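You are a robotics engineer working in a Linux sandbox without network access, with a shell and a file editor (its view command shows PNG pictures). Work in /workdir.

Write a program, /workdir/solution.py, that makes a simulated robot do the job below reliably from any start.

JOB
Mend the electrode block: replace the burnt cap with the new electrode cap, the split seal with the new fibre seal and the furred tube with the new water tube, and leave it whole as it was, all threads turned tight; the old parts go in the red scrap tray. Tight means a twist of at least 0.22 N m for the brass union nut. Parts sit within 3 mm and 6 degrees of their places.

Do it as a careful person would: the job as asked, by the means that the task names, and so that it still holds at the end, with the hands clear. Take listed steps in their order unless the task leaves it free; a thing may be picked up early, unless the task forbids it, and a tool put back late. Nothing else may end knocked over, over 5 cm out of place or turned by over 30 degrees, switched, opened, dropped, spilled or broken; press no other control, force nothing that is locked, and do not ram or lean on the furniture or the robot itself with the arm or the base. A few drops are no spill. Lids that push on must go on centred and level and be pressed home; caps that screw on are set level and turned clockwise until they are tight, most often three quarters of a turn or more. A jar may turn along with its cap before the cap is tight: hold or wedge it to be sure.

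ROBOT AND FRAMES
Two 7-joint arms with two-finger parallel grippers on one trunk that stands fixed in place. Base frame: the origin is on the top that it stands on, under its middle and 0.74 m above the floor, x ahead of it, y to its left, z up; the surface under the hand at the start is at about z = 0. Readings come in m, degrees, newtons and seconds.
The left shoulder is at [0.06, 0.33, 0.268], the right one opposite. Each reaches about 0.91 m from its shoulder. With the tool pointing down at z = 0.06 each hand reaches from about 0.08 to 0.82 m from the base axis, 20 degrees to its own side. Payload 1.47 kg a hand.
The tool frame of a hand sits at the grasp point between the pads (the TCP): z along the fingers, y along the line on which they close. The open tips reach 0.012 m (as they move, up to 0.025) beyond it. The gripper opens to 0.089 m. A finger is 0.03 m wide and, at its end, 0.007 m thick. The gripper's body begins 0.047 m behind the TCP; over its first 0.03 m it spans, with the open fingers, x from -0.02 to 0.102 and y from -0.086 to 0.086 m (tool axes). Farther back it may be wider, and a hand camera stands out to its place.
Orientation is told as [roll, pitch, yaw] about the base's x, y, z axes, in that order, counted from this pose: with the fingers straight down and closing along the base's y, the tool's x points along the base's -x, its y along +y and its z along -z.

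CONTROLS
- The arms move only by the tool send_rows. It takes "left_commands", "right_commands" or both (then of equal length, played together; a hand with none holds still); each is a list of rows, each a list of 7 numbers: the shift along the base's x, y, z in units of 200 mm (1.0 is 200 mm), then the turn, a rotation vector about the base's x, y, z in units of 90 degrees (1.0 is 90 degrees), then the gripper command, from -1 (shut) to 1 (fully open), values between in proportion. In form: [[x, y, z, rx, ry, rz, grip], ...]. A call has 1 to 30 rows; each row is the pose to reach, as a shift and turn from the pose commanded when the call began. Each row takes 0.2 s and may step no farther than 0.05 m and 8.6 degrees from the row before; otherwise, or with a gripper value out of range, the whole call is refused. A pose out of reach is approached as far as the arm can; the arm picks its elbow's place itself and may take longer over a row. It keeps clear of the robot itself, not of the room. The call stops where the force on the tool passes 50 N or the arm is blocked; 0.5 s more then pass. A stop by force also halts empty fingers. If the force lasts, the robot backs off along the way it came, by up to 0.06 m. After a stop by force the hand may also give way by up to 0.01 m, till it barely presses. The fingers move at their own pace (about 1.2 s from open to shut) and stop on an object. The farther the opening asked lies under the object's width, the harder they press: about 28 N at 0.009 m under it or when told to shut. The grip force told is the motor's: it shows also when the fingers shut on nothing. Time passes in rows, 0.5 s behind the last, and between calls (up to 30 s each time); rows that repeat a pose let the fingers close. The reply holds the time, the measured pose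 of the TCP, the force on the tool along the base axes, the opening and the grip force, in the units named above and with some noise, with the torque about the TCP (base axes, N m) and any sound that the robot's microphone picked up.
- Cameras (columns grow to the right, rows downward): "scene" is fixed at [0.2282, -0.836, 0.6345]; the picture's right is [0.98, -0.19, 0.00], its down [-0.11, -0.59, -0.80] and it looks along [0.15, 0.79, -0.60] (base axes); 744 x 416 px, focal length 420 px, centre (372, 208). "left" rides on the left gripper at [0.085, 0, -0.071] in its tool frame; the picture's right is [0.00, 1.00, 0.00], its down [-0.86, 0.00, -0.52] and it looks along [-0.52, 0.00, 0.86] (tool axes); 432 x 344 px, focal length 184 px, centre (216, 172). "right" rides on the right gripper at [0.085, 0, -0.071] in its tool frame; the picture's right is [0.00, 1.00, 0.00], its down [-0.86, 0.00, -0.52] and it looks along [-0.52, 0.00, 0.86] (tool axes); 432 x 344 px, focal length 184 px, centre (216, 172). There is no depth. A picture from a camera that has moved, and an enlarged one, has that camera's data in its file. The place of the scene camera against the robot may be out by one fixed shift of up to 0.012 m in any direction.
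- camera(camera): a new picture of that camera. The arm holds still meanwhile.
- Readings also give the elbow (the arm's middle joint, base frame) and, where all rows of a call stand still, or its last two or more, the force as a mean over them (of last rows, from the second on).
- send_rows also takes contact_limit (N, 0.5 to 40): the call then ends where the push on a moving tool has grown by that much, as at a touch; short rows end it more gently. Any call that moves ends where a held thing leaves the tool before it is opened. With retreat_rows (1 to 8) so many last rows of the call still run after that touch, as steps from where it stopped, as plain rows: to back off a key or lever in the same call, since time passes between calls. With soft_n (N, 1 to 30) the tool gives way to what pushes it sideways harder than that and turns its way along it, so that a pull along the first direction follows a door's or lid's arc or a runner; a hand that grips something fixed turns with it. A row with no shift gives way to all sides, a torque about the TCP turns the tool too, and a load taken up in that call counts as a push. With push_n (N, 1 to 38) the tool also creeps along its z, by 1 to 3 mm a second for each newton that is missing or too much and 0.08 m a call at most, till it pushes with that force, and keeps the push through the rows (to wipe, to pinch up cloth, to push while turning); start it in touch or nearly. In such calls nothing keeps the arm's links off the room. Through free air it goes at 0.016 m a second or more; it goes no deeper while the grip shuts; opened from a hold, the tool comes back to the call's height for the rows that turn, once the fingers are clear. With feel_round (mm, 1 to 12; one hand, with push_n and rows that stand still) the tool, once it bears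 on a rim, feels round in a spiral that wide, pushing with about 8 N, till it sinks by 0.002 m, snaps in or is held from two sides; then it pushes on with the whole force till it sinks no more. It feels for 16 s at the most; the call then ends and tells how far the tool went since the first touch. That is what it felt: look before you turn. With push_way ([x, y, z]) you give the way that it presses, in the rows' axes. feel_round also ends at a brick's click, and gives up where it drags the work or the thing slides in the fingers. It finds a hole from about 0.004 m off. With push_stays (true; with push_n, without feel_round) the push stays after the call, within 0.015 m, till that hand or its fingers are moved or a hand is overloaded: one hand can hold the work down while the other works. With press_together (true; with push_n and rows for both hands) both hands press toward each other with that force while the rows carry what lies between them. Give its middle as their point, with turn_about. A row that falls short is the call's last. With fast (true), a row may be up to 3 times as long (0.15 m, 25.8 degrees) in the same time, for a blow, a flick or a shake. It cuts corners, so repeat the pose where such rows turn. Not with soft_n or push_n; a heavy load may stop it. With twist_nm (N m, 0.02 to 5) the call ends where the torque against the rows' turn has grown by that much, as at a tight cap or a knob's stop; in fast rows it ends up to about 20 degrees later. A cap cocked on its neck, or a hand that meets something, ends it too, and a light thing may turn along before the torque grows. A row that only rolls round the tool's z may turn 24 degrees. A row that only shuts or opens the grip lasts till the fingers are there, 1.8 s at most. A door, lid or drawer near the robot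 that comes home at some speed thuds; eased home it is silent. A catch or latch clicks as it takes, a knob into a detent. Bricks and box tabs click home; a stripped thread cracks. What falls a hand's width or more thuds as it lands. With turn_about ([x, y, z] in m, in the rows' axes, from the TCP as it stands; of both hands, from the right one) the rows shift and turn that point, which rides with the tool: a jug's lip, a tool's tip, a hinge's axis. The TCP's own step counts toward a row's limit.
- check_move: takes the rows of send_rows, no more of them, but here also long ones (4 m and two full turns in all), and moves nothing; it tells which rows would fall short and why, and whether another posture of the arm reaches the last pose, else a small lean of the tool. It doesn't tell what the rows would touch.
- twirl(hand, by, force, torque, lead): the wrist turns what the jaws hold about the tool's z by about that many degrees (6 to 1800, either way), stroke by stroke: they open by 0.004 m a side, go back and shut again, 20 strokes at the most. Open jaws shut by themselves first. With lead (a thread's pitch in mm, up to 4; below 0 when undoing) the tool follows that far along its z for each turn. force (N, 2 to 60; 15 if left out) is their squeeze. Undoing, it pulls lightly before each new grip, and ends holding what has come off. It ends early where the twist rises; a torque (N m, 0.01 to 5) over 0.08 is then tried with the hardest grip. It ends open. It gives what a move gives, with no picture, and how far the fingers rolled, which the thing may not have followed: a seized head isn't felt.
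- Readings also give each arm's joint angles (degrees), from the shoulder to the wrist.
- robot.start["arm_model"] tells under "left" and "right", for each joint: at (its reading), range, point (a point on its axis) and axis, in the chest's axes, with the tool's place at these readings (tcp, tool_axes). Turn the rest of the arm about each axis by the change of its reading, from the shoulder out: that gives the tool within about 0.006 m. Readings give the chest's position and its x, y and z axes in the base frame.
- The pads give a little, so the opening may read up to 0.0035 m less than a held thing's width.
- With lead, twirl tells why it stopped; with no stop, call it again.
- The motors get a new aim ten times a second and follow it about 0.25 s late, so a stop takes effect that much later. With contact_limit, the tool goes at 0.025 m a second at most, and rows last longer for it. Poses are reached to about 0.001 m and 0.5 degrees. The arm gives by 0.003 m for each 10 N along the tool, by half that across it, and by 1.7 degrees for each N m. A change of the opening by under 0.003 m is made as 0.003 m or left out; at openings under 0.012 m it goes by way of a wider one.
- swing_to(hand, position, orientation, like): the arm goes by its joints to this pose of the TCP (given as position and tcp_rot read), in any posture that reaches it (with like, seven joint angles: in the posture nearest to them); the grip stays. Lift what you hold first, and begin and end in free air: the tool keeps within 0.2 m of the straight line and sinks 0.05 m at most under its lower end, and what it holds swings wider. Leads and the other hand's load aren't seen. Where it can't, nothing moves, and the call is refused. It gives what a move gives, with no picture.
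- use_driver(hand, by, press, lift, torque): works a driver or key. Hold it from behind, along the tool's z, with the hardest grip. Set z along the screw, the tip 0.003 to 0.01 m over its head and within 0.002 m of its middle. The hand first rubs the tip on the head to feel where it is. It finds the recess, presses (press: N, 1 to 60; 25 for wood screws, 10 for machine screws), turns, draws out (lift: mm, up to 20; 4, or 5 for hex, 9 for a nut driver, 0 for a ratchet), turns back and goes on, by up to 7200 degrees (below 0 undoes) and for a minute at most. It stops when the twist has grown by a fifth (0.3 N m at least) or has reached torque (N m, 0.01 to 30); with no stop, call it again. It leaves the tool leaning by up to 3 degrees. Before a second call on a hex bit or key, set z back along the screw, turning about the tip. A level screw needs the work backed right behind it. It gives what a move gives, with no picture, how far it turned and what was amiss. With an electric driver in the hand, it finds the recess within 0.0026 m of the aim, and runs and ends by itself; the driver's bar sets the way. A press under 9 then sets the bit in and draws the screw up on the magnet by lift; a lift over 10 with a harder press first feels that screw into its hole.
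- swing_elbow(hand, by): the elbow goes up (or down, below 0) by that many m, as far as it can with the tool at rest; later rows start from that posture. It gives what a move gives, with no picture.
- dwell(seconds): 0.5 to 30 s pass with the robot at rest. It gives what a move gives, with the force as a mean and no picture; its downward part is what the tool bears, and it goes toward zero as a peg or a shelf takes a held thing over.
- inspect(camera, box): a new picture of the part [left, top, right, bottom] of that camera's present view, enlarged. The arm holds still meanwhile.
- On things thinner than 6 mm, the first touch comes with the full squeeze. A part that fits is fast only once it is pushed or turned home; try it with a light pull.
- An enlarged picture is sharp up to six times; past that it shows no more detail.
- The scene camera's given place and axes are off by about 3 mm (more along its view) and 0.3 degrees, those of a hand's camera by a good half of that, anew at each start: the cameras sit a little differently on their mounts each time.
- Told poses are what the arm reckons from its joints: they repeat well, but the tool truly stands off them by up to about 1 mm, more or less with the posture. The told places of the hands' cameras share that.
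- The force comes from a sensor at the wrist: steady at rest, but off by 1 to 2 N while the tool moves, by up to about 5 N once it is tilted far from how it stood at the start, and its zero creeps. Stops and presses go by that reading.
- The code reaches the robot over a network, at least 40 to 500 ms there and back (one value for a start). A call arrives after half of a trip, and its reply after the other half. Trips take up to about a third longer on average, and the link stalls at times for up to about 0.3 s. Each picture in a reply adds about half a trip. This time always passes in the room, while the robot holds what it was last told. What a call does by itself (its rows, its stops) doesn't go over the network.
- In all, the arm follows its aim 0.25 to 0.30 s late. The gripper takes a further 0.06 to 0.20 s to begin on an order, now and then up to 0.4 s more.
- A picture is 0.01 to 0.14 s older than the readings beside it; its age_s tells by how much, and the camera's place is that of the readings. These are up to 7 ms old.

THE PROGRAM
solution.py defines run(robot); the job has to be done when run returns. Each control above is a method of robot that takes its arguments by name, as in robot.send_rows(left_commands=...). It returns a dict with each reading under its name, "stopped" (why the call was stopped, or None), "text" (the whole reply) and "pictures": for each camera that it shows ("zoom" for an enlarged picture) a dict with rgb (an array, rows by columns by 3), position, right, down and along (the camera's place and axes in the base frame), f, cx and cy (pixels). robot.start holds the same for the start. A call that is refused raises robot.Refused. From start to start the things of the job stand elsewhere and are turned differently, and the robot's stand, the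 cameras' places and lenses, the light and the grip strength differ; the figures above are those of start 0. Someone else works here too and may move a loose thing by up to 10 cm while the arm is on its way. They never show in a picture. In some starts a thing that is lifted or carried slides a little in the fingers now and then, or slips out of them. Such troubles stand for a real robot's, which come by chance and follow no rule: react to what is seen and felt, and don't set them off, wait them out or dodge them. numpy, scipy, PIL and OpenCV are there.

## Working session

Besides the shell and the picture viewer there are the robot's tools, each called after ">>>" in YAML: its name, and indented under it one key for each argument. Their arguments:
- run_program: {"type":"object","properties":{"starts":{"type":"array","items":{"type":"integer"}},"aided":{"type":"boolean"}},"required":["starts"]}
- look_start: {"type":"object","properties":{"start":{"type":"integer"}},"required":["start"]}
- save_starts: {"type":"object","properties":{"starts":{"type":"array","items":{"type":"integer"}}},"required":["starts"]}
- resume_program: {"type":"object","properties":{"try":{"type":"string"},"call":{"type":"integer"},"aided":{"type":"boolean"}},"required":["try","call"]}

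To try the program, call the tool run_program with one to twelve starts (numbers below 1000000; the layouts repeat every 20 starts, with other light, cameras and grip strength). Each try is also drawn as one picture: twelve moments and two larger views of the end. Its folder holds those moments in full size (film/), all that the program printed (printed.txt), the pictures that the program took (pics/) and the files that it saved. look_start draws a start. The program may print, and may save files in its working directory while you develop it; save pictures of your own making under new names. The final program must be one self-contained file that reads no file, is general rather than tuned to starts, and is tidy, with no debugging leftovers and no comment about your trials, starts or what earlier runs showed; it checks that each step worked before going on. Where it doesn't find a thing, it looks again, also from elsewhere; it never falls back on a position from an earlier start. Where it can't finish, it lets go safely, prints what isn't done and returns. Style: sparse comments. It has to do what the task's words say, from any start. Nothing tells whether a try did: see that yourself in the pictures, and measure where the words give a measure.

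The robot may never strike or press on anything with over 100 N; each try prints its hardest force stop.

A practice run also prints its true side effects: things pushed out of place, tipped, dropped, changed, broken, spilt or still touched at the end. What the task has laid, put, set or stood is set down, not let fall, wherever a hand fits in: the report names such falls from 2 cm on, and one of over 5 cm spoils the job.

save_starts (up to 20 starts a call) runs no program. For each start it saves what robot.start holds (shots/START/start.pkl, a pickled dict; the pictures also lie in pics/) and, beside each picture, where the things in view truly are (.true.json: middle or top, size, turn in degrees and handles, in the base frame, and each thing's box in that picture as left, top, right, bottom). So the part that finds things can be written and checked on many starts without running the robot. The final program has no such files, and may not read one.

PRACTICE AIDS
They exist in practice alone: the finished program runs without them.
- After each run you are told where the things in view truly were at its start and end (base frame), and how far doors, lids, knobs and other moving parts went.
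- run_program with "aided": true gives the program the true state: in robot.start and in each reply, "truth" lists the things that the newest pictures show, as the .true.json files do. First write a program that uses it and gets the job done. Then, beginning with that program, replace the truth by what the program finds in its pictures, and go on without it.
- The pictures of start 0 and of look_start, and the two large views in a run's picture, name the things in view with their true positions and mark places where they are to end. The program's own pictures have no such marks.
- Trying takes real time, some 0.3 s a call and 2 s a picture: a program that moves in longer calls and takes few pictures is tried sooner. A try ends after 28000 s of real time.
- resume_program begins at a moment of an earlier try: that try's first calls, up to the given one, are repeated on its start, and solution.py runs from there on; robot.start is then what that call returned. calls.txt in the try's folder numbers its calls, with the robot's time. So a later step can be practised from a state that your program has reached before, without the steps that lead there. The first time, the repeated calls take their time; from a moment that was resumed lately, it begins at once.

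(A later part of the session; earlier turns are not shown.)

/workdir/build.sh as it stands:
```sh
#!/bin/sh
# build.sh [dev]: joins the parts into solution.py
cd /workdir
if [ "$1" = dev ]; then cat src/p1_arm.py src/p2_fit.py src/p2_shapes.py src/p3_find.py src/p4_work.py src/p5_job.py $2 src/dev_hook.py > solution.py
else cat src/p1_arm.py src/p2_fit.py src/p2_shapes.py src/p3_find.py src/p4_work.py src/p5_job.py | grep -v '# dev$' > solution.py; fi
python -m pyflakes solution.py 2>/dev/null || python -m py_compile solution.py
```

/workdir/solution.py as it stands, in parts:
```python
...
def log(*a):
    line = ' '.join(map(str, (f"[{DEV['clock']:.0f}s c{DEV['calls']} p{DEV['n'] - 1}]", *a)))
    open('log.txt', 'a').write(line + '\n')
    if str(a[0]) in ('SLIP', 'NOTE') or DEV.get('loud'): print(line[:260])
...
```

>>> run_program:
  starts: [3,5,8,14,17]
  aided: true

```text
start 3: the program ran to its end; ended at 783 s after 452 calls; force stops 0; side effects: none; picture: runs/078_start3/film.png
truly, at the start (base frame, m): electrode shank middle [0.4, 0.105, 0.081], turned -90.0 degrees; fibre seal middle [0.244, 0.36, 0.028], turned -66.0 degrees; electrode shank middle [0.4, 0.035, 0.081], turned -90.0 degrees; water tube middle [0.38, 0.355, 0.032], turned -66.0 degrees; electrode shank middle [0.4, -0.035, 0.081], turned -90.0 degrees; electrode shank middle [0.4, -0.105, 0.081], turned -90.0 degrees; brass union nut middle [0.4, 0.105, 0.065], turned -90.0 degrees; electrode cap middle [0.308, -0.044, 0.011], turned 98.0 degrees; brass union nut middle [0.4, 0.035, 0.065], turned -90.0 degrees; electrode cap middle [0.4, 0.035, 0.117], turned -90.0 degrees; brass union nut middle [0.4, -0.035, 0.065], turned -90.0 degrees; electrode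 cap middle [0.4, -0.035, 0.117], turned -90.0 degrees; brass union nut middle [0.4, -0.105, 0.065], turned -90.0 degrees; electrode cap middle [0.4, -0.105, 0.117], turned -90.0 degrees; burnt cap middle [0.4, 0.105, 0.117], turned -90.0 degrees; scrap tray top [0.28, -0.272, 0.004], turned -104.0 degrees
truly, at the end (base frame, m): electrode shank middle [0.4, 0.105, 0.081], turned -90.0 degrees; fibre seal middle [0.4, 0.035, 0.064], turned 141.0 degrees; electrode shank middle [0.4, 0.034, 0.081], turned -100.0 degrees; water tube middle [0.4, -0.035, 0.056], turned -102.0 degrees; electrode shank middle [0.4, -0.035, 0.081], turned -92.0 degrees; electrode shank middle [0.4, -0.105, 0.081], turned -90.0 degrees; brass union nut middle [0.4, 0.105, 0.065], turned -90.0 degrees; electrode cap middle [0.4, 0.105, 0.117], turned 126.0 degrees; brass union nut middle [0.4, 0.035, 0.065], turned 132.0 degrees; electrode cap middle [0.4, 0.035, 0.118], turned -101.0 degrees; brass union nut middle [0.4, -0.035, 0.065], turned 131.0 degrees; electrode cap middle [0.4, -0.036, 0.118], turned -92.0 degrees; brass union nut middle [0.4, -0.105, 0.065], turned -90.0 degrees; electrode cap middle [0.4, -0.105, 0.117], turned -90.0 degrees; burnt cap middle [0.303, -0.242, 0.015], turned -142.0 degrees; split seal middle [0.291, -0.296, 0.006], turned -90.0 degrees
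[154s c95 p27] NOTE plan 1 2 True True
[357s c196 p45] NOTE slid shank [ 1.98 -0.02 21.36] [-2.18 -0.05] 0.47
[482s c279 p52] NOTE plan 2 1 False True
[549s c304 p56] NOTE lowered nut True [ 0.28 -0.2   2.8 ]
[564s c314 p58] NOTE slid shank [ 1.32 -0.06 23.84] [-1.59  0.24] 0.44
The block is mended.

start 5: the program ran to its end; ended at 1678 s after 784 calls; force stops 0; side effects: block cap1 on the floor; picture: runs/078_start5/film.png
truly, at the start (base frame, m): electrode shank middle [0.4, 0.105, 0.081], turned -90.0 degrees; fibre seal middle [0.221, 0.365, 0.028], turned -85.0 degrees; electrode shank middle [0.4, 0.035, 0.081], turned -90.0 degrees; water tube middle [0.348, 0.316, 0.032], turned -85.0 degrees; electrode shank middle [0.4, -0.035, 0.081], turned -90.0 degrees; electrode shank middle [0.4, -0.105, 0.081], turned -90.0 degrees; brass union nut middle [0.4, 0.105, 0.065], turned -90.0 degrees; electrode cap middle [0.226, 0.052, 0.011], turned -164.0 degrees; brass union nut middle [0.4, 0.035, 0.065], turned -90.0 degrees; electrode cap middle [0.4, 0.035, 0.117], turned -90.0 degrees; brass union nut middle [0.4, -0.035, 0.065], turned -90.0 degrees; electrode cap middle [0.4, -0.035, 0.117], turned -90.0 degrees; brass union nut middle [0.4, -0.105, 0.065], turned -90.0 degrees; electrode cap middle [0.4, -0.105, 0.117], turned -90.0 degrees; burnt cap middle [0.4, 0.105, 0.117], turned -90.0 degrees; scrap tray top [0.288, -0.273, 0.004], turned -108.0 degrees
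truly, at the end (base frame, m): electrode shank middle [0.4, 0.105, 0.081], turned -90.0 degrees; electrode shank middle [0.4, 0.035, 0.081], turned 32.0 degrees; electrode shank middle [0.4, -0.035, 0.081], turned -66.0 degrees; electrode shank middle [0.4, -0.105, 0.081], turned -90.0 degrees; brass union nut middle [0.4, 0.105, 0.065], turned -90.0 degrees; electrode cap middle [0.4, 0.105, 0.117], turned -140.0 degrees; brass union nut middle [0.4, 0.035, 0.065], turned 133.0 degrees; brass union nut middle [0.4, -0.035, 0.065], turned 133.0 degrees; electrode cap middle [0.4, -0.035, 0.118], turned -66.0 degrees; brass union nut middle [0.4, -0.105, 0.065], turned -90.0 degrees; electrode cap middle [0.4, -0.105, 0.117], turned -90.0 degrees; furred tube middle [0.272, -0.252, 0.03], turned -109.0 degrees; scrap tray top [0.289, -0.273, 0.004], turned -108.0 degrees
[176s c91 p27] NOTE plan 1 2 False True
[377s c184 p45] NOTE slid shank [-4.69 -0.13 25.52] [3.33 0.08] 0.22
[387s c187 p45] NOTE lowered shank False [ -0.68   0.22 -11.94]
[390s c188 p45] NOTE cap left [282. -48.   0.] [280.7 -48.4  27.1]
Trying again: the shank has dropped off its cap.
[412s c199 p46] SLIP shank [423.32 136.72 151.95] 0.0 21.5
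Trying again: own drop of the shank.
[459s c219 p54] NOTE take shank 0.067 [321. 184.  11.] [ 0.76  0.64 -0.11] [42.  0.  0.]
[503s c236 p57] NOTE take shank 0.067 [258. 154.  10.] [-0.43 -0.9  -0.11] [-115.   45.    0.]
[683s c327 p66] NOTE plan 2 1 True True
[775s c363 p71] SLIP shank [412.11 260.45 144.05] 0.0 22.5
Trying again: the shank slipped.
[915s c425 p86] NOTE slid tube [3.78 0.38 0.05] [-4.37 -0.22] 0.76
[1123s c525 p100] SLIP cap [400.41  35.26 133.39] 0.0 22.0
Trying again: the cap slipped.
Stopped: the cap was not found.
Traceback (most recent call last):
  File "solution.py", line 1676, in run
    job.mend()
    ~~~~~~~~^^
  File "solution.py", line 1647, in mend
    self.persist(lambda: self.check_cap(index))
    ~~~~~~~~~~~~^^^^^^^^^^^^^^^^^^^^^^^^^^^^^^^
  File "solution.py", line 1383, in persist
    return step()
  File "solution.py", line 1647, in <lambda>
    self.persist(lambda: self.check_cap(index))
                         ~~~~~~~~~~~~~~^^^^^^^
  File "solution.py", line 1633, in check_cap
    self.transfer(cap, arm, lambda: self.fit_cap(seat))
    ~~~~~~~~~~~~~^^^^^^^^^^^^^^^^^^^^^^^^^^^^^^^^^^^^^^
  File "solution.py", line 1416, in transfer
    self.persist(attempt, 10)
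    ~~~~~~~~~~~~^^^^^^^^^^^^^
  File "solution.py", line 1383, in persist
    return step()
  File "solution.py", line 1407, in attempt
    self.fetch(part, arm)
    ~~~~~~~~~~^^^^^^^^^^^
  File "solution.py", line 1225, in fetch
    self.grip(part, self.find(part, arm))
                    ~~~~~~~~~^^^^^^^^^^^
  File "solution.py", line 1218, in find
    raise Missing(f"the {part.name} was not found")
<run_path>.Missing: the cap was not found
Not done: socket 2 is not whole and tight again.

start 8: the program ran to its end; ended at 1151 s after 620 calls; force stops 0; side effects: none; picture: runs/078_start8/film.png
truly, at the start (base frame, m): electrode shank middle [0.4, 0.155, 0.081], turned -90.0 degrees; fibre seal middle [0.329, 0.439, 0.028], turned -86.0 degrees; electrode shank middle [0.4, 0.085, 0.081], turned -90.0 degrees; water tube middle [0.455, 0.387, 0.032], turned -86.0 degrees; electrode shank middle [0.4, 0.015, 0.081], turned -90.0 degrees; electrode shank middle [0.4, -0.055, 0.081], turned -90.0 degrees; brass union nut middle [0.4, 0.155, 0.065], turned -90.0 degrees; electrode cap middle [0.17, 0.376, 0.011], turned -38.0 degrees; brass union nut middle [0.4, 0.085, 0.065], turned -90.0 degrees; electrode cap middle [0.4, 0.085, 0.117], turned -90.0 degrees; brass union nut middle [0.4, 0.015, 0.065], turned -90.0 degrees; electrode cap middle [0.4, 0.015, 0.117], turned -90.0 degrees; brass union nut middle [0.4, -0.055, 0.065], turned -90.0 degrees; electrode cap middle [0.4, -0.055, 0.117], turned -90.0 degrees; burnt cap middle [0.4, 0.155, 0.117], turned -90.0 degrees; scrap tray top [0.233, -0.185, 0.004], turned -94.0 degrees
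truly, at the end (base frame, m): electrode shank middle [0.4, 0.155, 0.081], turned -90.0 degrees; electrode shank middle [0.4, 0.085, 0.081], turned -109.0 degrees; water tube middle [0.4, 0.015, 0.056], turned -128.0 degrees; electrode shank middle [0.4, 0.015, 0.081], turned 49.0 degrees; electrode shank middle [0.4, -0.055, 0.081], turned -90.0 degrees; brass union nut middle [0.4, 0.155, 0.065], turned -90.0 degrees; electrode cap middle [0.4, 0.155, 0.117], turned -170.0 degrees; brass union nut middle [0.4, 0.085, 0.065], turned 128.0 degrees; electrode cap middle [0.4, 0.085, 0.117], turned -106.0 degrees; brass union nut middle [0.4, 0.015, 0.065], turned 132.0 degrees; electrode cap middle [0.4, 0.015, 0.117], turned -114.0 degrees; brass union nut middle [0.4, -0.055, 0.065], turned -90.0 degrees; electrode cap middle [0.4, -0.055, 0.117], turned -90.0 degrees; burnt cap middle [0.252, -0.152, 0.015], turned -132.0 degrees; split seal middle [0.248, -0.206, 0.006], turned -82.0 degrees; furred tube middle [0.211, -0.164, 0.03], turned -74.0 degrees
Trying again: the new cap was not between the fingers.
[204s c119 p33] NOTE plan 1 1 False True
[283s c153 p39] NOTE slid shank [-1.26  0.51 24.78] [ 0.68 -0.11] 0.2
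[292s c156 p39] NOTE lowered shank False [ -0.34  -0.16 -12.08]
[296s c157 p39] NOTE cap left [282. 228.   0.] [282.4 227.   25.4]
Trying again: the shank has dropped off its cap.
[313s c168 p40] SLIP shank [460.93 166.06 152.22] 0.0 21.6
Trying again: own drop of the shank.
[348s c183 p47] NOTE take shank 0.067 [469. 221.  12.] [ 0.11  0.99 -0.13] [86.  0.  0.]
[383s c199 p50] NOTE take shank 0.067 [259. 156.  12.] [ 0.44  0.89 -0.12] [64. 45.  0.]
[627s c337 p71] NOTE plan 2 1 True True
[724s c380 p76] NOTE lowered shank False [ -0.37  -0.07 -11.76]
[727s c381 p76] NOTE cap left [282. 156.   0.] [281.9 156.   25.5]
Trying again: the shank has dropped off its cap.
[745s c392 p77] SLIP shank [495.53 180.82 151.69] 0.0 20.8
Trying again: own drop of the shank.
[777s c408 p84] NOTE take shank 0.067 [580. 108.  11.] [ 0.89 -0.44 -0.1 ] [-43.   0.   0.]
[820s c426 p87] NOTE take shank 0.067 [223. 108.  11.] [ 0.62  0.77 -0.13] [51. 45.  0.]
The block is mended.

start 14: the program ran to its end; ended at 1179 s after 655 calls; force stops 0; side effects: none; picture: runs/078_start14/film.png
truly, at the start (base frame, m): electrode shank middle [0.4, 0.155, 0.081], turned -90.0 degrees; fibre seal middle [0.201, 0.335, 0.028], turned -64.0 degrees; electrode shank middle [0.4, 0.085, 0.081], turned -90.0 degrees; water tube middle [0.336, 0.336, 0.032], turned -64.0 degrees; electrode shank middle [0.4, 0.015, 0.081], turned -90.0 degrees; electrode shank middle [0.4, -0.055, 0.081], turned -90.0 degrees; brass union nut middle [0.4, 0.155, 0.065], turned -90.0 degrees; electrode cap middle [0.225, 0.098, 0.011], turned -35.0 degrees; brass union nut middle [0.4, 0.085, 0.065], turned -90.0 degrees; electrode cap middle [0.4, 0.085, 0.117], turned -90.0 degrees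; brass union nut middle [0.4, 0.015, 0.065], turned -90.0 degrees; electrode cap middle [0.4, 0.015, 0.117], turned -90.0 degrees; brass union nut middle [0.4, -0.055, 0.065], turned -90.0 degrees; electrode cap middle [0.4, -0.055, 0.117], turned -90.0 degrees; burnt cap middle [0.4, 0.155, 0.117], turned -90.0 degrees; scrap tray top [0.256, -0.24, 0.004], turned -95.0 degrees
truly, at the end (base frame, m): electrode shank middle [0.4, 0.155, 0.081], turned -90.0 degrees; electrode shank middle [0.4, 0.085, 0.081], turned -38.0 degrees; water tube middle [0.4, 0.015, 0.056], turned -81.0 degrees; electrode shank middle [0.4, 0.015, 0.081], turned 108.0 degrees; electrode shank middle [0.4, -0.055, 0.081], turned -90.0 degrees; brass union nut middle [0.4, 0.155, 0.065], turned -90.0 degrees; electrode cap middle [0.4, 0.155, 0.117], turned -9.0 degrees; brass union nut middle [0.4, 0.085, 0.065], turned 127.0 degrees; electrode cap middle [0.4, 0.015, 0.117], turned -121.0 degrees; brass union nut middle [0.4, 0.015, 0.065], turned 130.0 degrees; electrode cap middle [0.4, 0.085, 0.117], turned -103.0 degrees; brass union nut middle [0.4, -0.055, 0.065], turned -90.0 degrees; electrode cap middle [0.4, -0.055, 0.117], turned -90.0 degrees; burnt cap middle [0.274, -0.206, 0.015], turned -128.0 degrees; split seal middle [0.271, -0.262, 0.006], turned -81.0 degrees; furred tube middle [0.237, -0.194, 0.03], turned -77.0 degrees
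[160s c98 p27] NOTE plan 1 1 True True
[256s c139 p32] NOTE lowered shank False [  0.52   0.21 -12.52]
[259s c140 p32] NOTE cap left [222. 132.   0.] [222.3 131.4  25.9]
Trying again: the shank has dropped off its cap.
[282s c155 p33] SLIP shank [416.81 308.55 151.63] 0.0 21.3
Trying again: own drop of the shank.
[321s c173 p41] NOTE take shank 0.067 [551. 253.   9.] [-0.35 -0.93 -0.12] [65.  0.  0.]
[356s c191 p44] NOTE take shank 0.067 [224.  13.  11.] [ 0.75  0.65 -0.13] [41. 45. -0.]
[624s c354 p65] NOTE plan 2 1 True True
[720s c395 p70] NOTE lowered shank False [ -0.13  -0.37 -11.63]
[724s c396 p70] NOTE cap left [282.  96.   0.] [282.4  95.7  25.8]
Trying again: the shank has dropped off its cap.
[743s c407 p71] SLIP shank [435.23 216.86 152.79] 0.0 21.4
Trying again: own drop of the shank.
[780s c423 p78] NOTE take shank 0.067 [543. 172.  11.] [ 0.99  0.01 -0.13] [2. 0. 0.]
[821s c443 p81] NOTE take shank 0.067 [189.  48.  13.] [ 0.76  0.63 -0.13] [40. 45.  0.]
The block is mended.

start 17: the program ran to its end; ended at 986 s after 557 calls; force stops 0; side effects: none; picture: runs/078_start17/film.png
truly, at the start (base frame, m): electrode shank middle [0.4, 0.205, 0.081], turned -90.0 degrees; fibre seal middle [0.306, 0.448, 0.028], turned -78.0 degrees; electrode shank middle [0.4, 0.135, 0.081], turned -90.0 degrees; water tube middle [0.438, 0.414, 0.032], turned -78.0 degrees; electrode shank middle [0.4, 0.065, 0.081], turned -90.0 degrees; electrode shank middle [0.4, -0.005, 0.081], turned -90.0 degrees; brass union nut middle [0.4, 0.205, 0.065], turned -90.0 degrees; electrode cap middle [0.568, 0.096, 0.011], turned -82.0 degrees; brass union nut middle [0.4, 0.135, 0.065], turned -90.0 degrees; electrode cap middle [0.4, 0.135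, 0.117], turned -90.0 degrees; brass union nut middle [0.4, 0.065, 0.065], turned -90.0 degrees; electrode cap middle [0.4, 0.065, 0.117], turned -90.0 degrees; brass union nut middle [0.4, -0.005, 0.065], turned -90.0 degrees; electrode cap middle [0.4, -0.005, 0.117], turned -90.0 degrees; burnt cap middle [0.4, 0.205, 0.117], turned -90.0 degrees; scrap tray top [0.226, -0.218, 0.004], turned -58.0 degrees
truly, at the end (base frame, m): electrode shank middle [0.4, 0.205, 0.081], turned -90.0 degrees; electrode shank middle [0.4, 0.135, 0.081], turned -101.0 degrees; water tube middle [0.4, 0.065, 0.056], turned -124.0 degrees; fibre seal middle [0.4, 0.065, 0.064], turned -91.0 degrees; electrode shank middle [0.4, 0.065, 0.081], turned 123.0 degrees; electrode shank middle [0.4, -0.005, 0.081], turned -90.0 degrees; brass union nut middle [0.4, 0.205, 0.065], turned -90.0 degrees; electrode cap middle [0.4, 0.205, 0.117], turned -63.0 degrees; brass union nut middle [0.4, 0.135, 0.065], turned 120.0 degrees; electrode cap middle [0.4, 0.135, 0.118], turned -102.0 degrees; brass union nut middle [0.4, 0.065, 0.065], turned 127.0 degrees; electrode cap middle [0.4, 0.065, 0.117], turned -106.0 degrees; brass union nut middle [0.4, -0.005, 0.065], turned -90.0 degrees; electrode cap middle [0.4, -0.005, 0.117], turned -90.0 degrees; grey parts board middle [0.402, 0.437, 0.013], turned -78.0 degrees
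[162s c101 p27] NOTE plan 1 2 True True
[368s c206 p45] NOTE slid shank [ 2.81 -2.42 21.38] [-2.98  1.52] 0.49
[509s c294 p52] NOTE plan 2 2 True True
[689s c386 p67] NOTE lowered shank False [  0.43  -0.63 -12.73]
[693s c387 p67] NOTE cap left [282. 144.   0.] [282.2 143.6  25.6]
Trying again: the shank has dropped off its cap.
[713s c398 p68] SLIP shank [423.13  92.21 152.06] 0.0 20.6
Trying again: own drop of the shank.
[748s c413 p75] NOTE take shank 0.067 [568. 157.  12.] [ 0.05  0.99 -0.13] [87.  0.  0.]
[785s c429 p78] NOTE take shank 0.067 [213.   9.  11.] [ 0.88  0.45 -0.12] [27. 45. -0.]
The block is mended.
```

```bash
cd /workdir; for s in 3 17; do grep "press\|snap\|pop" runs/078_start$s/log.txt | cut -c1-120; echo; done; grep -n -B9 -A2 "SLIP cap" runs/078_start5/log.txt | cut -c1-200; grep -E "^(519|52[0-5]) " runs/078_start5/moves.txt | cut -c1-300; tail -12 runs/078_start3/moves.txt | cut -c1-260
```

```text
[55s c29 p10] send_rows ['heard: pop']
[125s c72 p22] send_rows ['heard: snap']
[125s c72 p22] press [-2.   1.3 23.1] [ 0.21 -0.25  0.07]
[148s c89 p26] send_rows ['heard: pop']
[154s c95 p27] send_rows ['heard: snap']
[476s c273 p51] send_rows ['heard: pop']
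[482s c279 p52] send_rows ['heard: snap']
[766s c439 p73] press [-1.6  1.1 21.8] [0.82 0.43 0.89]
[775s c445 p74] press [ 0.1 -1.1 19.9] [0.08 0.92 1.07]

[60s c34 p10] send_rows ['heard: pop']
[134s c80 p22] send_rows ['heard: snap']
[134s c80 p22] press [-0.5  1.5 20.4] [-1.05  0.35 -0.06]
[155s c93 p26] send_rows ['heard: pop']
[162s c101 p27] send_rows ['heard: snap']
[504s c289 p51] send_rows ['heard: pop']
[937s c522 p85] press [-1.1  1.2 21.9] [-0.02  0.53  1.26]
[976s c548 p91] send_rows ['heard: snap']
[976s c548 p91] press [-1.4  1.9 21.8] [ 0.05 -0.11  0.23]

244-[1093s c511 p96]    colour cap 0.52
245-[1099s c515 p98] locate [400.27  35.    -0.  ] off [ 0.03  0.3  -0.11] q 0.54
246-[1107s c517 p99] locate [399.88  34.58 105.97] off [-0.4  -0.42 -0.03] q 0.35
247-[1107s c517 p99]    colour cap 0.61
248-[1110s c519 p100] locate [281.97 -48.9   -0.01] off [-0.03 -0.9  -0.01] q 0.82
249-[1110s c519 p100]    colour cap 1.0
250-[1116s c522 p100] grip cap 0.0196 28.1 [0. 0. 1.] [0.41 0.   0.  ]
251-[1121s c524 p100] send_rows ['heard: thud', 'stopped in row 11 (left hand): the held thing left the tool; the commanded pose is now the measured one']
252-[1123s c525 p100] dwell ['heard: thud']
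253:[1123s c525 p100] SLIP cap [400.41  35.26 133.39] 0.0 22.0
254-[1127s c529 p102] locate [401.07  35.11 105.99] off [ 0.8   0.11 -0.01] q 0.29
255-[1127s c529 p102]    colour cap 0.52
520 1112.0 l send<follow<follow<move (4, ([ -0.03,  -0.8 , -17.9 ])) {'contact_limit': 6} -> [282.6 -48.8  69.4] [ 0.  -0.3  0.4] F [-0.3 -0.1  0.4] w 0.0361 0.1 j [  29   11   31  135  -10   36 -113] 
521 1114.7 l send<follow<follow<move (9, ([ -0.63,  -0.1 , -42.01])) {'contact_limit': 6} -> [281.7 -48.8  27.2] [-0.1  0.2  0.4] F [-0.6 -0.2  0.2] w 0.0361 0.0 j [  30   18   28  135  -16   30 -108] 
522 1116.3 l send<jaws<grip<grip (1, ([0., 0., 0.])) {} -> [281.7 -48.9  27.5] [-0.2  0.1  0.4] F [-0.5 -0.6  0.5] w 0.0196 28.1 j [  30   18   28  135  -16   30 -108] 
523 1118.0 l send<follow<follow<move (4, ([ 0.,  0., 20.])) {} -> [281.2 -48.6  46.8] [0.2 0.3 0.4] F [-0.5 -0.1 -0.6] w 0.0196 28.0 j [  29   15   30  135  -13   34 -110] 
524 1121.1 l send<follow<follow<travel (11, ([118.82,  83.51, 112.7 ])) {} -> [400.1  35.2 160.9] [-0.1  0.  19.1] F [-0.5 -0.2  0.2] w 0.0 21.6 j [  17    1   24  128    0   51 -120] stopped in row 11 (left hand): the held thing left the tool; the commanded pose is now the
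525 1123.4 r catch<attempt<persist<transfer dwell {'seconds': 1.5} -> [ 221.4 -674.4  330. ] [   0.2   -0.1 -124.9] F [ 0.4 -0.7  0.4] w 0.0196 0.1 j [ -62  -19   -3  120   -1   80 -119] 
439 766.2 l send<press<press_cap<check_cap (16, ([0., 0., 0.])) {'push_n': 22, 'push_way': [0, 0, -1], 'soft_n': 2} -> [400.5  35.3 153.8] [-0.5 -0.2 19.2] F [-1.6  1.1 21.8] w 0.0 22.2 j [  10    2   31  128   -1   50 -119] 
440 767.1 l send<follow<follow<move (1, ([ 0.,  0., 20.])) {} -> [396.   38.3 160.3] [ 0.2  0.4 19.2] F [-0.2  0.2  0. ] w 0.0 20.5 j [  10    0   31  128    0   52 -120] 
441 768.7 l send<follow<follow<travel (4, ([  3.52, -73.72,  32.53])) {} -> [399.7 -36.5 192.7] [ 0.1  0.2 12.8] F [-0.3  0.2 -0.1] w 0.036 0.1 j [  15    9   34  114   -6   59 -116] 
443 769.9 l send<follow<follow<move (2, ([ -0.18,   1.08, -28.47])) {} -> [399.9 -34.6 164. ] [ 0.2  0.2 12.9] F [-0.4  0.2  0. ] w 0.036 0.1 j [  15   11   34  116   -8   55 -115] 
444 771.3 l send<jaws<press_cap<check_cap (1, ([0., 0., 0.])) {} -> [399.8 -34.5 164.5] [-0.3  0.1 12.9] F [-0.2  0.2 -0.1] w 0.0 22.7 j [  15   11   34  117   -7   54 -115] 
445 775.1 l send<press<press_cap<check_cap (16, ([0., 0., 0.])) {'push_n': 22, 'push_way': [0, 0, -1], 'soft_n': 2} -> [399.6 -34.5 153.3] [-0.8 -0.6 12.9] F [ 0.1 -1.1 19.9] w 0.0 22.1 j [  15   11   33  118   -8   52 -114] 
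446 775.9 l send<follow<follow<move (1, ([ 0.,  0., 20.])) {} -> [396.1 -30.6 159.8] [ 0.1  0.  12.9] F [-0.4  0.3 -0.1] w 0.0 22.4 j [  15   10   34  118   -7   54 -115] 
447 777.5 l send<follow<follow<travel (4, ([  3.44, -74.82,  33.03])) {} -> [ 399.5 -105.9  192.7] [0.2 0.2 7.9] F [-0.4  0.2 -0.1] w 0.036 0.1 j [  22   21   35  100  -13   64 -111] 
449 778.6 l send<jaws<withdraw<run (1, ([0., 0., 0.])) {} -> [ 399.6 -105.6  192.6] [0.2 0.2 8. ] F [-0.4  0.2 -0.2] w 0.046 0.0 j [  22   21   35  100  -13   64 -111] 
450 779.4 l send<follow<follow<move (1, ([ 0. ,  0. , 27.4])) {} -> [ 399.2 -104.8  220.4] [0.1 0.2 8. ] F [-0.1  0.2 -0.3] w 0.046 0.0 j [  21   19   36   98  -12   67 -112] 
451 780.9 l swing<swing<park<withdraw swing_to {} -> [526.2 368.7 273.6] [ 0.   0.1 64.8] F [-0.4  0.4 -0.1] w 0.046 0.1 j [  -8   -2    4  111    0   70 -120] 
452 782.9 l swing<swing<park<withdraw swing_to {} -> [219.6 674.9 330.4] [  0.   -0.1 125.1] F [-0.3  0.3  0. ] w 0.046 0.0 j [ -62  -19   -2  120   -1   80 -119] 
```

```bash
cd /workdir; cp -r src keep/src_v14; ./build.sh; wc -l solution.py; grep -c "log(" solution.py; awk 'length>135' solution.py | wc -l; grep -n "#" solution.py | cut -c1-170
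```

```text
1657 solution.py
0
1
601:# Grip is where the fingertips end over the underside, seat the underside's height in the block, and entry
602:# the height over the seat at which the part is still clear.
815:        if abs(part.axis[2]) < 0.8 and part.kind is SHANK:  # The pads must stay off its collar.
954:# Azimuth (outward) and distance from the shoulder, wrist angle and pitch.
1185:        if part.shape is SHANK.shape:  # Its cap may have come off.
1190:        if R is None and fit and fit.quality > 0.76:  # Something may hide it from the close view.
1234:        left = np.linalg.norm(shift) + abs(np.cross(part.axis, shift)[2])  # What rolls goes half as far as the finger.
1439:        least = 0.47 if part.kind is CAP else 0.35  # A bare shank's end looks somewhat like a cap.
1485:        arm.straighten(0.05)  # With the elbow up at the middle of the strokes, it stays clear through them.
```

>>> run_program:
  starts: [90,91,92,93,94,95,96,97,98,99]

```text
start 90: the program ran to its end; ended at 756 s after 384 calls; force stops 0; side effects: none; picture: runs/079_start90/film.png
truly, at the start (base frame, m): electrode shank middle [0.4, 0.155, 0.081], turned -90.0 degrees; fibre seal middle [0.303, 0.455, 0.028], turned -111.0 degrees; electrode shank middle [0.4, 0.085, 0.081], turned -90.0 degrees; water tube middle [0.396, 0.356, 0.032], turned -111.0 degrees; electrode shank middle [0.4, 0.015, 0.081], turned -90.0 degrees; electrode shank middle [0.4, -0.055, 0.081], turned -90.0 degrees; brass union nut middle [0.4, 0.155, 0.065], turned -90.0 degrees; electrode cap middle [0.261, 0.154, 0.011], turned 96.0 degrees; brass union nut middle [0.4, 0.085, 0.065], turned -90.0 degrees; electrode cap middle [0.4, 0.085, 0.117], turned -90.0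 degrees; brass union nut middle [0.4, 0.015, 0.065], turned -90.0 degrees; electrode cap middle [0.4, 0.015, 0.117], turned -90.0 degrees; brass union nut middle [0.4, -0.055, 0.065], turned -90.0 degrees; electrode cap middle [0.4, -0.055, 0.117], turned -90.0 degrees; burnt cap middle [0.4, 0.155, 0.117], turned -90.0 degrees; scrap tray top [0.367, -0.228, 0.004], turned -82.0 degrees
truly, at the end (base frame, m): electrode shank middle [0.4, 0.155, 0.081], turned -90.0 degrees; fibre seal middle [0.4, 0.084, 0.064], turned 136.0 degrees; electrode shank middle [0.4, 0.084, 0.081], turned -97.0 degrees; water tube middle [0.4, 0.015, 0.056], turned -121.0 degrees; electrode shank middle [0.4, 0.015, 0.081], turned -92.0 degrees; electrode shank middle [0.4, -0.055, 0.081], turned -90.0 degrees; brass union nut middle [0.4, 0.155, 0.065], turned -90.0 degrees; electrode cap middle [0.4, 0.155, 0.117], turned 110.0 degrees; brass union nut middle [0.4, 0.085, 0.065], turned 126.0 degrees; electrode cap middle [0.4, 0.084, 0.117], turned -97.0 degrees; brass union nut middle [0.4, 0.015, 0.065], turned 131.0 degrees; electrode cap middle [0.4, 0.015, 0.117], turned -92.0 degrees; brass union nut middle [0.4, -0.055, 0.065], turned -90.0 degrees; electrode cap middle [0.4, -0.055, 0.117], turned -90.0 degrees; burnt cap middle [0.375, -0.191, 0.015], turned -121.0 degrees; furred tube middle [0.34, -0.217, 0.03], turned -85.0 degrees
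The block is mended.

start 91: the program ran to its end; ended at 1169 s after 534 calls; force stops 0; side effects: none; picture: runs/079_start91/film.png
truly, at the start (base frame, m): electrode shank middle [0.35, 0.055, 0.081], turned -90.0 degrees; fibre seal middle [0.303, 0.298, 0.028], turned -94.0 degrees; electrode shank middle [0.35, -0.015, 0.081], turned -90.0 degrees; water tube middle [0.42, 0.229, 0.032], turned -94.0 degrees; electrode shank middle [0.35, -0.085, 0.081], turned -90.0 degrees; electrode shank middle [0.35, -0.155, 0.081], turned -90.0 degrees; brass union nut middle [0.35, 0.055, 0.065], turned -90.0 degrees; electrode cap middle [0.116, -0.01, 0.011], turned 61.0 degrees; brass union nut middle [0.35, -0.015, 0.065], turned -90.0 degrees; electrode cap middle [0.35, -0.015, 0.117], turned -90.0 degrees; brass union nut middle [0.35, -0.085, 0.065], turned -90.0 degrees; electrode cap middle [0.35, -0.085, 0.117], turned -90.0 degrees; brass union nut middle [0.35, -0.155, 0.065], turned -90.0 degrees; electrode cap middle [0.35, -0.155, 0.117], turned -90.0 degrees; burnt cap middle [0.35, 0.055, 0.117], turned -90.0 degrees; grey parts board middle [0.465, -0.36, 0.013], turned -90.0 degrees
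truly, at the end (base frame, m): electrode shank middle [0.35, 0.055, 0.081], turned -90.0 degrees; fibre seal middle [0.35, -0.015, 0.064], turned 132.0 degrees; electrode shank middle [0.35, -0.015, 0.081], turned 94.0 degrees; water tube middle [0.35, -0.086, 0.056], turned -114.0 degrees; electrode shank middle [0.35, -0.085, 0.081], turned -97.0 degrees; electrode shank middle [0.35, -0.155, 0.081], turned -90.0 degrees; brass union nut middle [0.35, 0.055, 0.065], turned -90.0 degrees; electrode cap middle [0.35, 0.055, 0.117], turned 34.0 degrees; brass union nut middle [0.35, -0.015, 0.065], turned 148.0 degrees; electrode cap middle [0.35, -0.015, 0.117], turned 94.0 degrees; brass union nut middle [0.35, -0.085, 0.065], turned 144.0 degrees; electrode cap middle [0.35, -0.085, 0.117], turned -97.0 degrees; brass union nut middle [0.35, -0.155, 0.065], turned -90.0 degrees; electrode cap middle [0.35, -0.155, 0.117], turned -90.0 degrees; burnt cap middle [0.218, -0.211, 0.015], turned 148.0 degrees; scrap tray top [0.217, -0.249, 0.004], turned -66.0 degrees
Trying again: the shank slipped.
Trying again: the shank lay too close to a wall.
Trying again: the shank lay too close to a wall.
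Trying again: the shank lay too close to a wall.
Trying again: the shank lay too close to a wall.
Trying again: the shank lay too close to a wall.
Trying again: the nut slipped.
The block is mended.

start 92: the program ran to its end; ended at 748 s after 414 calls; force stops 0; side effects: none; picture: runs/079_start92/film.png
truly, at the start (base frame, m): electrode shank middle [0.35, 0.105, 0.081], turned -90.0 degrees; fibre seal middle [0.279, 0.351, 0.028], turned -78.0 degrees; electrode shank middle [0.35, 0.035, 0.081], turned -90.0 degrees; water tube middle [0.41, 0.316, 0.032], turned -78.0 degrees; electrode shank middle [0.35, -0.035, 0.081], turned -90.0 degrees; electrode shank middle [0.35, -0.105, 0.081], turned -90.0 degrees; brass union nut middle [0.35, 0.105, 0.065], turned -90.0 degrees; electrode cap middle [0.117, 0.207, 0.011], turned 13.0 degrees; brass union nut middle [0.35, 0.035, 0.065], turned -90.0 degrees; electrode cap middle [0.35, 0.035, 0.117], turned -90.0 degrees; brass union nut middle [0.35, -0.035, 0.065], turned -90.0 degrees; electrode cap middle [0.35, -0.035, 0.117], turned -90.0 degrees; brass union nut middle [0.35, -0.105, 0.065], turned -90.0 degrees; electrode cap middle [0.35, -0.105, 0.117], turned -90.0 degrees; burnt cap middle [0.35, 0.105, 0.117], turned -90.0 degrees; scrap tray top [0.289, -0.349, 0.004], turned -58.0 degrees
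truly, at the end (base frame, m): electrode shank middle [0.35, 0.105, 0.081], turned -90.0 degrees; fibre seal middle [0.351, 0.035, 0.064], turned 135.0 degrees; electrode shank middle [0.35, 0.035, 0.081], turned -96.0 degrees; water tube middle [0.35, -0.036, 0.056], turned -108.0 degrees; electrode shank middle [0.35, -0.035, 0.081], turned -99.0 degrees; electrode shank middle [0.35, -0.105, 0.081], turned -90.0 degrees; brass union nut middle [0.35, 0.105, 0.065], turned -90.0 degrees; electrode cap middle [0.35, 0.105, 0.117], turned -80.0 degrees; brass union nut middle [0.35, 0.035, 0.065], turned 132.0 degrees; electrode cap middle [0.35, 0.035, 0.117], turned -96.0 degrees; brass union nut middle [0.35, -0.035, 0.065], turned 139.0 degrees; electrode cap middle [0.35, -0.035, 0.117], turned -98.0 degrees; brass union nut middle [0.35, -0.105, 0.065], turned -90.0 degrees; electrode cap middle [0.35, -0.105, 0.117], turned -90.0 degrees; burnt cap middle [0.322, -0.371, 0.015], turned 175.0 degrees
The block is mended.

start 93: the program ran to its end; ended at 762 s after 414 calls; force stops 0; side effects: none; picture: runs/079_start93/film.png
truly, at the start (base frame, m): electrode shank middle [0.4, 0.005, 0.081], turned -90.0 degrees; fibre seal middle [0.279, 0.287, 0.028], turned -90.0 degrees; electrode shank middle [0.4, -0.065, 0.081], turned -90.0 degrees; water tube middle [0.401, 0.228, 0.032], turned -90.0 degrees; electrode shank middle [0.4, -0.135, 0.081], turned -90.0 degrees; electrode shank middle [0.4, -0.205, 0.081], turned -90.0 degrees; brass union nut middle [0.4, 0.005, 0.065], turned -90.0 degrees; electrode cap middle [0.537, 0.002, 0.011], turned 177.0 degrees; brass union nut middle [0.4, -0.065, 0.065], turned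 -90.0 degrees; electrode cap middle [0.4, -0.065, 0.117], turned -90.0 degrees; brass union nut middle [0.4, -0.135, 0.065], turned -90.0 degrees; electrode cap middle [0.4, -0.135, 0.117], turned -90.0 degrees; brass union nut middle [0.4, -0.205, 0.065], turned -90.0 degrees; electrode cap middle [0.4, -0.205, 0.117], turned -90.0 degrees; burnt cap middle [0.4, 0.005, 0.117], turned -90.0 degrees; scrap tray top [0.299, -0.401, 0.004], turned -119.0 degrees
truly, at the end (base frame, m): electrode shank middle [0.4, 0.005, 0.081], turned -90.0 degrees; fibre seal middle [0.4, -0.065, 0.064], turned 136.0 degrees; electrode shank middle [0.4, -0.065, 0.081], turned -93.0 degrees; water tube middle [0.4, -0.135, 0.056], turned -106.0 degrees; electrode shank middle [0.4, -0.135, 0.081], turned -95.0 degrees; electrode shank middle [0.4, -0.205, 0.081], turned -90.0 degrees; brass union nut middle [0.4, 0.005, 0.065], turned -90.0 degrees; electrode cap middle [0.4, 0.005, 0.117], turned -177.0 degrees; brass union nut middle [0.4, -0.065, 0.065], turned 137.0 degrees; electrode cap middle [0.4, -0.065, 0.117], turned -93.0 degrees; brass union nut middle [0.4, -0.135, 0.065], turned 145.0 degrees; electrode cap middle [0.4, -0.135, 0.117], turned -95.0 degrees; brass union nut middle [0.4, -0.205, 0.065], turned -90.0 degrees; electrode cap middle [0.4, -0.205, 0.117], turned -90.0 degrees; burnt cap middle [0.329, -0.379, 0.015], turned -145.0 degrees; split seal middle [0.303, -0.428, 0.006], turned 138.0 degrees
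The block is mended.

start 94: the program ran to its end; ended at 960 s after 464 calls; force stops 0; side effects: none; picture: runs/079_start94/film.png
truly, at the start (base frame, m): electrode shank middle [0.4, 0.155, 0.081], turned -90.0 degrees; fibre seal middle [0.201, 0.335, 0.028], turned -64.0 degrees; electrode shank middle [0.4, 0.085, 0.081], turned -90.0 degrees; water tube middle [0.337, 0.336, 0.032], turned -64.0 degrees; electrode shank middle [0.4, 0.015, 0.081], turned -90.0 degrees; electrode shank middle [0.4, -0.055, 0.081], turned -90.0 degrees; brass union nut middle [0.4, 0.155, 0.065], turned -90.0 degrees; electrode cap middle [0.225, 0.098, 0.011], turned -35.0 degrees; brass union nut middle [0.4, 0.085, 0.065], turned -90.0 degrees; electrode cap middle [0.4, 0.085, 0.117], turned -90.0 degrees; brass union nut middle [0.4, 0.015, 0.065], turned -90.0 degrees; electrode cap middle [0.4, 0.015, 0.117], turned -90.0 degrees; brass union nut middle [0.4, -0.055, 0.065], turned -90.0 degrees; electrode cap middle [0.4, -0.055, 0.117], turned -90.0 degrees; burnt cap middle [0.4, 0.155, 0.117], turned -90.0 degrees; scrap tray top [0.256, -0.241, 0.004], turned -95.0 degrees
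truly, at the end (base frame, m): electrode shank middle [0.4, 0.155, 0.081], turned -90.0 degrees; fibre seal middle [0.4, 0.085, 0.064], turned 153.0 degrees; electrode shank middle [0.4, 0.085, 0.081], turned -99.0 degrees; water tube middle [0.4, 0.015, 0.056], turned -83.0 degrees; electrode shank middle [0.4, 0.014, 0.081], turned -93.0 degrees; electrode shank middle [0.4, -0.055, 0.081], turned -90.0 degrees; brass union nut middle [0.4, 0.155, 0.065], turned -90.0 degrees; electrode cap middle [0.4, 0.155, 0.118], turned -8.0 degrees; brass union nut middle [0.4, 0.085, 0.065], turned -28.0 degrees; electrode cap middle [0.4, 0.085, 0.117], turned -99.0 degrees; brass union nut middle [0.4, 0.015, 0.065], turned 131.0 degrees; electrode cap middle [0.4, 0.014, 0.117], turned -93.0 degrees; brass union nut middle [0.4, -0.055, 0.065], turned -90.0 degrees; electrode cap middle [0.4, -0.055, 0.117], turned -90.0 degrees; burnt cap middle [0.276, -0.207, 0.015], turned -135.0 degrees; split seal middle [0.27, -0.262, 0.006], turned -82.0 degrees
Trying again: the nut slipped.
The block is mended.

start 95: the program ran to its end; ended at 843 s after 431 calls; force stops 0; side effects: none; picture: runs/079_start95/film.png
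truly, at the start (base frame, m): electrode shank middle [0.4, -0.095, 0.081], turned -90.0 degrees; fibre seal middle [0.179, 0.122, 0.028], turned -79.0 degrees; electrode shank middle [0.4, -0.165, 0.081], turned -90.0 degrees; water tube middle [0.311, 0.087, 0.032], turned -79.0 degrees; electrode shank middle [0.4, -0.235, 0.081], turned -90.0 degrees; electrode shank middle [0.4, -0.305, 0.081], turned -90.0 degrees; brass union nut middle [0.4, -0.095, 0.065], turned -90.0 degrees; electrode cap middle [0.229, -0.222, 0.011], turned -137.0 degrees; brass union nut middle [0.4, -0.165, 0.065], turned -90.0 degrees; electrode cap middle [0.4, -0.165, 0.117], turned -90.0 degrees; brass union nut middle [0.4, -0.235, 0.065], turned -90.0 degrees; electrode cap middle [0.4, -0.235, 0.117], turned -90.0 degrees; brass union nut middle [0.4, -0.305, 0.065], turned -90.0 degrees; electrode cap middle [0.4, -0.305, 0.117], turned -90.0 degrees; burnt cap middle [0.4, -0.095, 0.117], turned -90.0 degrees; scrap tray top [0.36, -0.539, 0.004], turned -113.0 degrees
truly, at the end (base frame, m): electrode shank middle [0.4, -0.095, 0.081], turned -90.0 degrees; fibre seal middle [0.4, -0.165, 0.064], turned -45.0 degrees; electrode shank middle [0.4, -0.166, 0.081], turned -98.0 degrees; electrode shank middle [0.4, -0.235, 0.081], turned -94.0 degrees; electrode shank middle [0.4, -0.305, 0.081], turned -90.0 degrees; brass union nut middle [0.4, -0.095, 0.065], turned -90.0 degrees; electrode cap middle [0.4, -0.095, 0.117], turned 25.0 degrees; brass union nut middle [0.4, -0.165, 0.065], turned 147.0 degrees; electrode cap middle [0.4, -0.166, 0.117], turned -98.0 degrees; brass union nut middle [0.4, -0.235, 0.065], turned 152.0 degrees; electrode cap middle [0.4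, -0.235, 0.117], turned -94.0 degrees; brass union nut middle [0.4, -0.305, 0.065], turned -90.0 degrees; electrode cap middle [0.4, -0.305, 0.117], turned -90.0 degrees; burnt cap middle [0.358, -0.577, 0.015], turned 136.0 degrees; furred tube middle [0.33, -0.543, 0.03], turned -148.0 degrees; red scrap tray middle [0.36, -0.539, 0.018], turned -113.0 degrees
The block is mended.

start 96: the program ran to its end; ended at 728 s after 394 calls; force stops 0; side effects: none; picture: runs/079_start96/film.png
truly, at the start (base frame, m): electrode shank middle [0.4, -0.095, 0.081], turned -90.0 degrees; fibre seal middle [0.218, 0.211, 0.028], turned -110.0 degrees; electrode shank middle [0.4, -0.165, 0.081], turned -90.0 degrees; water tube middle [0.313, 0.113, 0.032], turned -110.0 degrees; electrode shank middle [0.4, -0.235, 0.081], turned -90.0 degrees; electrode shank middle [0.4, -0.305, 0.081], turned -90.0 degrees; brass union nut middle [0.4, -0.095, 0.065], turned -90.0 degrees; electrode cap middle [0.49, -0.064, 0.011], turned 92.0 degrees; brass union nut middle [0.4, -0.165, 0.065], turned -90.0 degrees; electrode cap middle [0.4, -0.165, 0.117], turned -90.0 degrees; brass union nut middle [0.4, -0.235, 0.065], turned -90.0 degrees; electrode cap middle [0.4, -0.235, 0.117], turned -90.0 degrees; brass union nut middle [0.4, -0.305, 0.065], turned -90.0 degrees; electrode cap middle [0.4, -0.305, 0.117], turned -90.0 degrees; burnt cap middle [0.4, -0.095, 0.117], turned -90.0 degrees; scrap tray top [0.226, -0.43, 0.004], turned -124.0 degrees
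truly, at the end (base frame, m): electrode shank middle [0.4, -0.095, 0.081], turned -90.0 degrees; fibre seal middle [0.4, -0.165, 0.064], turned 159.0 degrees; electrode shank middle [0.4, -0.165, 0.081], turned -97.0 degrees; electrode shank middle [0.4, -0.236, 0.081], turned -97.0 degrees; electrode shank middle [0.4, -0.305, 0.081], turned -90.0 degrees; brass union nut middle [0.4, -0.095, 0.065], turned -90.0 degrees; electrode cap middle [0.4, -0.095, 0.117], turned 123.0 degrees; brass union nut middle [0.4, -0.165, 0.065], turned 147.0 degrees; electrode cap middle [0.4, -0.165, 0.117], turned -97.0 degrees; brass union nut middle [0.4, -0.235, 0.065], turned 151.0 degrees; electrode cap middle [0.4, -0.236, 0.117], turned -97.0 degrees; brass union nut middle [0.4, -0.305, 0.065], turned -90.0 degrees; electrode cap middle [0.4, -0.305, 0.117], turned -90.0 degrees; burnt cap middle [0.26, -0.411, 0.015], turned 122.0 degrees; split seal middle [0.22, -0.469, 0.006], turned -131.0 degrees; red scrap tray middle [0.227, -0.43, 0.018], turned -124.0 degrees
The block is mended.

start 97: the program ran to its end; ended at 738 s after 407 calls; force stops 0; side effects: none; picture: runs/079_start97/film.png
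truly, at the start (base frame, m): electrode shank middle [0.4, 0.205, 0.081], turned -90.0 degrees; fibre seal middle [0.306, 0.448, 0.028], turned -78.0 degrees; electrode shank middle [0.4, 0.135, 0.081], turned -90.0 degrees; water tube middle [0.438, 0.414, 0.032], turned -78.0 degrees; electrode shank middle [0.4, 0.065, 0.081], turned -90.0 degrees; electrode shank middle [0.4, -0.005, 0.081], turned -90.0 degrees; brass union nut middle [0.4, 0.205, 0.065], turned -90.0 degrees; electrode cap middle [0.568, 0.096, 0.011], turned -82.0 degrees; brass union nut middle [0.4, 0.135, 0.065], turned -90.0 degrees; electrode cap middle [0.4, 0.135, 0.117], turned -90.0 degrees; brass union nut middle [0.4, 0.065, 0.065], turned -90.0 degrees; electrode cap middle [0.4, 0.065, 0.117], turned -90.0 degrees; brass union nut middle [0.4, -0.005, 0.065], turned -90.0 degrees; electrode cap middle [0.4, -0.005, 0.117], turned -90.0 degrees; burnt cap middle [0.4, 0.205, 0.117], turned -90.0 degrees; scrap tray top [0.226, -0.218, 0.004], turned -58.0 degrees
truly, at the end (base frame, m): electrode shank middle [0.4, 0.205, 0.081], turned -90.0 degrees; fibre seal middle [0.4, 0.135, 0.064], turned 134.0 degrees; electrode shank middle [0.4, 0.135, 0.081], turned -99.0 degrees; water tube middle [0.4, 0.065, 0.056], turned -124.0 degrees; electrode shank middle [0.4, 0.065, 0.081], turned -95.0 degrees; electrode shank middle [0.4, -0.005, 0.081], turned -90.0 degrees; brass union nut middle [0.4, 0.205, 0.065], turned -90.0 degrees; electrode cap middle [0.4, 0.205, 0.117], turned -62.0 degrees; brass union nut middle [0.4, 0.135, 0.065], turned 122.0 degrees; electrode cap middle [0.4, 0.135, 0.117], turned -99.0 degrees; brass union nut middle [0.4, 0.065, 0.065], turned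 128.0 degrees; electrode cap middle [0.4, 0.065, 0.117], turned -95.0 degrees; brass union nut middle [0.4, -0.005, 0.065], turned -90.0 degrees; electrode cap middle [0.4, -0.005, 0.117], turned -90.0 degrees; burnt cap middle [0.221, -0.18, 0.015], turned -99.0 degrees; scrap tray top [0.226, -0.218, 0.004], turned -58.0 degrees
The block is mended.

start 98: the program ran to its end; ended at 714 s after 407 calls; force stops 0; side effects: none; picture: runs/079_start98/film.png
truly, at the start (base frame, m): electrode shank middle [0.4, 0.055, 0.081], turned -90.0 degrees; fibre seal middle [0.318, 0.277, 0.028], turned -74.0 degrees; electrode shank middle [0.4, -0.015, 0.081], turned -90.0 degrees; water tube middle [0.452, 0.253, 0.032], turned -74.0 degrees; electrode shank middle [0.4, -0.085, 0.081], turned -90.0 degrees; electrode shank middle [0.4, -0.155, 0.081], turned -90.0 degrees; brass union nut middle [0.4, 0.055, 0.065], turned -90.0 degrees; electrode cap middle [0.29, 0.096, 0.011], turned 98.0 degrees; brass union nut middle [0.4, -0.015, 0.065], turned -90.0 degrees; electrode cap middle [0.4, -0.015, 0.117], turned -90.0 degrees; brass union nut middle [0.4, -0.085, 0.065], turned -90.0 degrees; electrode cap middle [0.4, -0.085, 0.117], turned -90.0 degrees; brass union nut middle [0.4, -0.155, 0.065], turned -90.0 degrees; electrode cap middle [0.4, -0.155, 0.117], turned -90.0 degrees; burnt cap middle [0.4, 0.055, 0.117], turned -90.0 degrees; scrap tray top [0.221, -0.124, 0.004], turned -105.0 degrees
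truly, at the end (base frame, m): electrode shank middle [0.4, 0.055, 0.081], turned -90.0 degrees; fibre seal middle [0.4, -0.015, 0.064], turned 132.0 degrees; electrode shank middle [0.4, -0.015, 0.081], turned -99.0 degrees; water tube middle [0.4, -0.085, 0.056], turned -93.0 degrees; electrode shank middle [0.4, -0.085, 0.081], turned -98.0 degrees; electrode shank middle [0.4, -0.155, 0.081], turned -90.0 degrees; brass union nut middle [0.4, 0.055, 0.065], turned -90.0 degrees; electrode cap middle [0.4, 0.055, 0.117], turned 103.0 degrees; brass union nut middle [0.4, -0.015, 0.065], turned 134.0 degrees; electrode cap middle [0.4, -0.015, 0.117], turned -99.0 degrees; brass union nut middle [0.4, -0.085, 0.065], turned 135.0 degrees; electrode cap middle [0.4, -0.085, 0.117], turned -98.0 degrees; brass union nut middle [0.4, -0.155, 0.065], turned -90.0 degrees; electrode cap middle [0.4, -0.155, 0.117], turned -90.0 degrees; burnt cap middle [0.244, -0.092, 0.015], turned -136.0 degrees; split seal middle [0.228, -0.145, 0.006], turned -92.0 degrees
The block is mended.

start 99: the program ran to its end; ended at 758 s after 427 calls; force stops 0; side effects: none; picture: runs/079_start99/film.png
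truly, at the start (base frame, m): electrode shank middle [0.4, 0.055, 0.081], turned -90.0 degrees; fibre seal middle [0.339, 0.311, 0.028], turned -99.0 degrees; electrode shank middle [0.4, -0.015, 0.081], turned -90.0 degrees; water tube middle [0.45, 0.233, 0.032], turned -99.0 degrees; electrode shank middle [0.4, -0.085, 0.081], turned -90.0 degrees; electrode shank middle [0.4, -0.155, 0.081], turned -90.0 degrees; brass union nut middle [0.4, 0.055, 0.065], turned -90.0 degrees; electrode cap middle [0.103, 0.187, 0.011], turned -3.0 degrees; brass union nut middle [0.4, -0.015, 0.065], turned -90.0 degrees; electrode cap middle [0.4, -0.015, 0.117], turned -90.0 degrees; brass union nut middle [0.4, -0.085, 0.065], turned -90.0 degrees; electrode cap middle [0.4, -0.085, 0.117], turned -90.0 degrees; brass union nut middle [0.4, -0.155, 0.065], turned -90.0 degrees; electrode cap middle [0.4, -0.155, 0.117], turned -90.0 degrees; burnt cap middle [0.4, 0.055, 0.117], turned -90.0 degrees; scrap tray top [0.304, -0.395, 0.004], turned -77.0 degrees
truly, at the end (base frame, m): electrode shank middle [0.4, 0.055, 0.081], turned -90.0 degrees; fibre seal middle [0.4, -0.015, 0.064], turned 133.0 degrees; electrode shank middle [0.4, -0.015, 0.081], turned -98.0 degrees; water tube middle [0.4, -0.085, 0.056], turned -118.0 degrees; electrode shank middle [0.4, -0.085, 0.081], turned -98.0 degrees; electrode shank middle [0.4, -0.155, 0.081], turned -90.0 degrees; brass union nut middle [0.4, 0.055, 0.065], turned -90.0 degrees; electrode cap middle [0.4, 0.055, 0.117], turned -76.0 degrees; brass union nut middle [0.4, -0.015, 0.065], turned 133.0 degrees; electrode cap middle [0.4, -0.015, 0.117], turned -98.0 degrees; brass union nut middle [0.4, -0.085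, 0.065], turned 142.0 degrees; electrode cap middle [0.4, -0.085, 0.117], turned -99.0 degrees; brass union nut middle [0.4, -0.155, 0.065], turned -90.0 degrees; electrode cap middle [0.4, -0.155, 0.117], turned -90.0 degrees; burnt cap middle [0.328, -0.426, 0.015], turned 162.0 degrees; split seal middle [0.314, -0.372, 0.006], turned -179.0 degrees
Trying again: the new cap was not between the fingers.
The block is mended.
```

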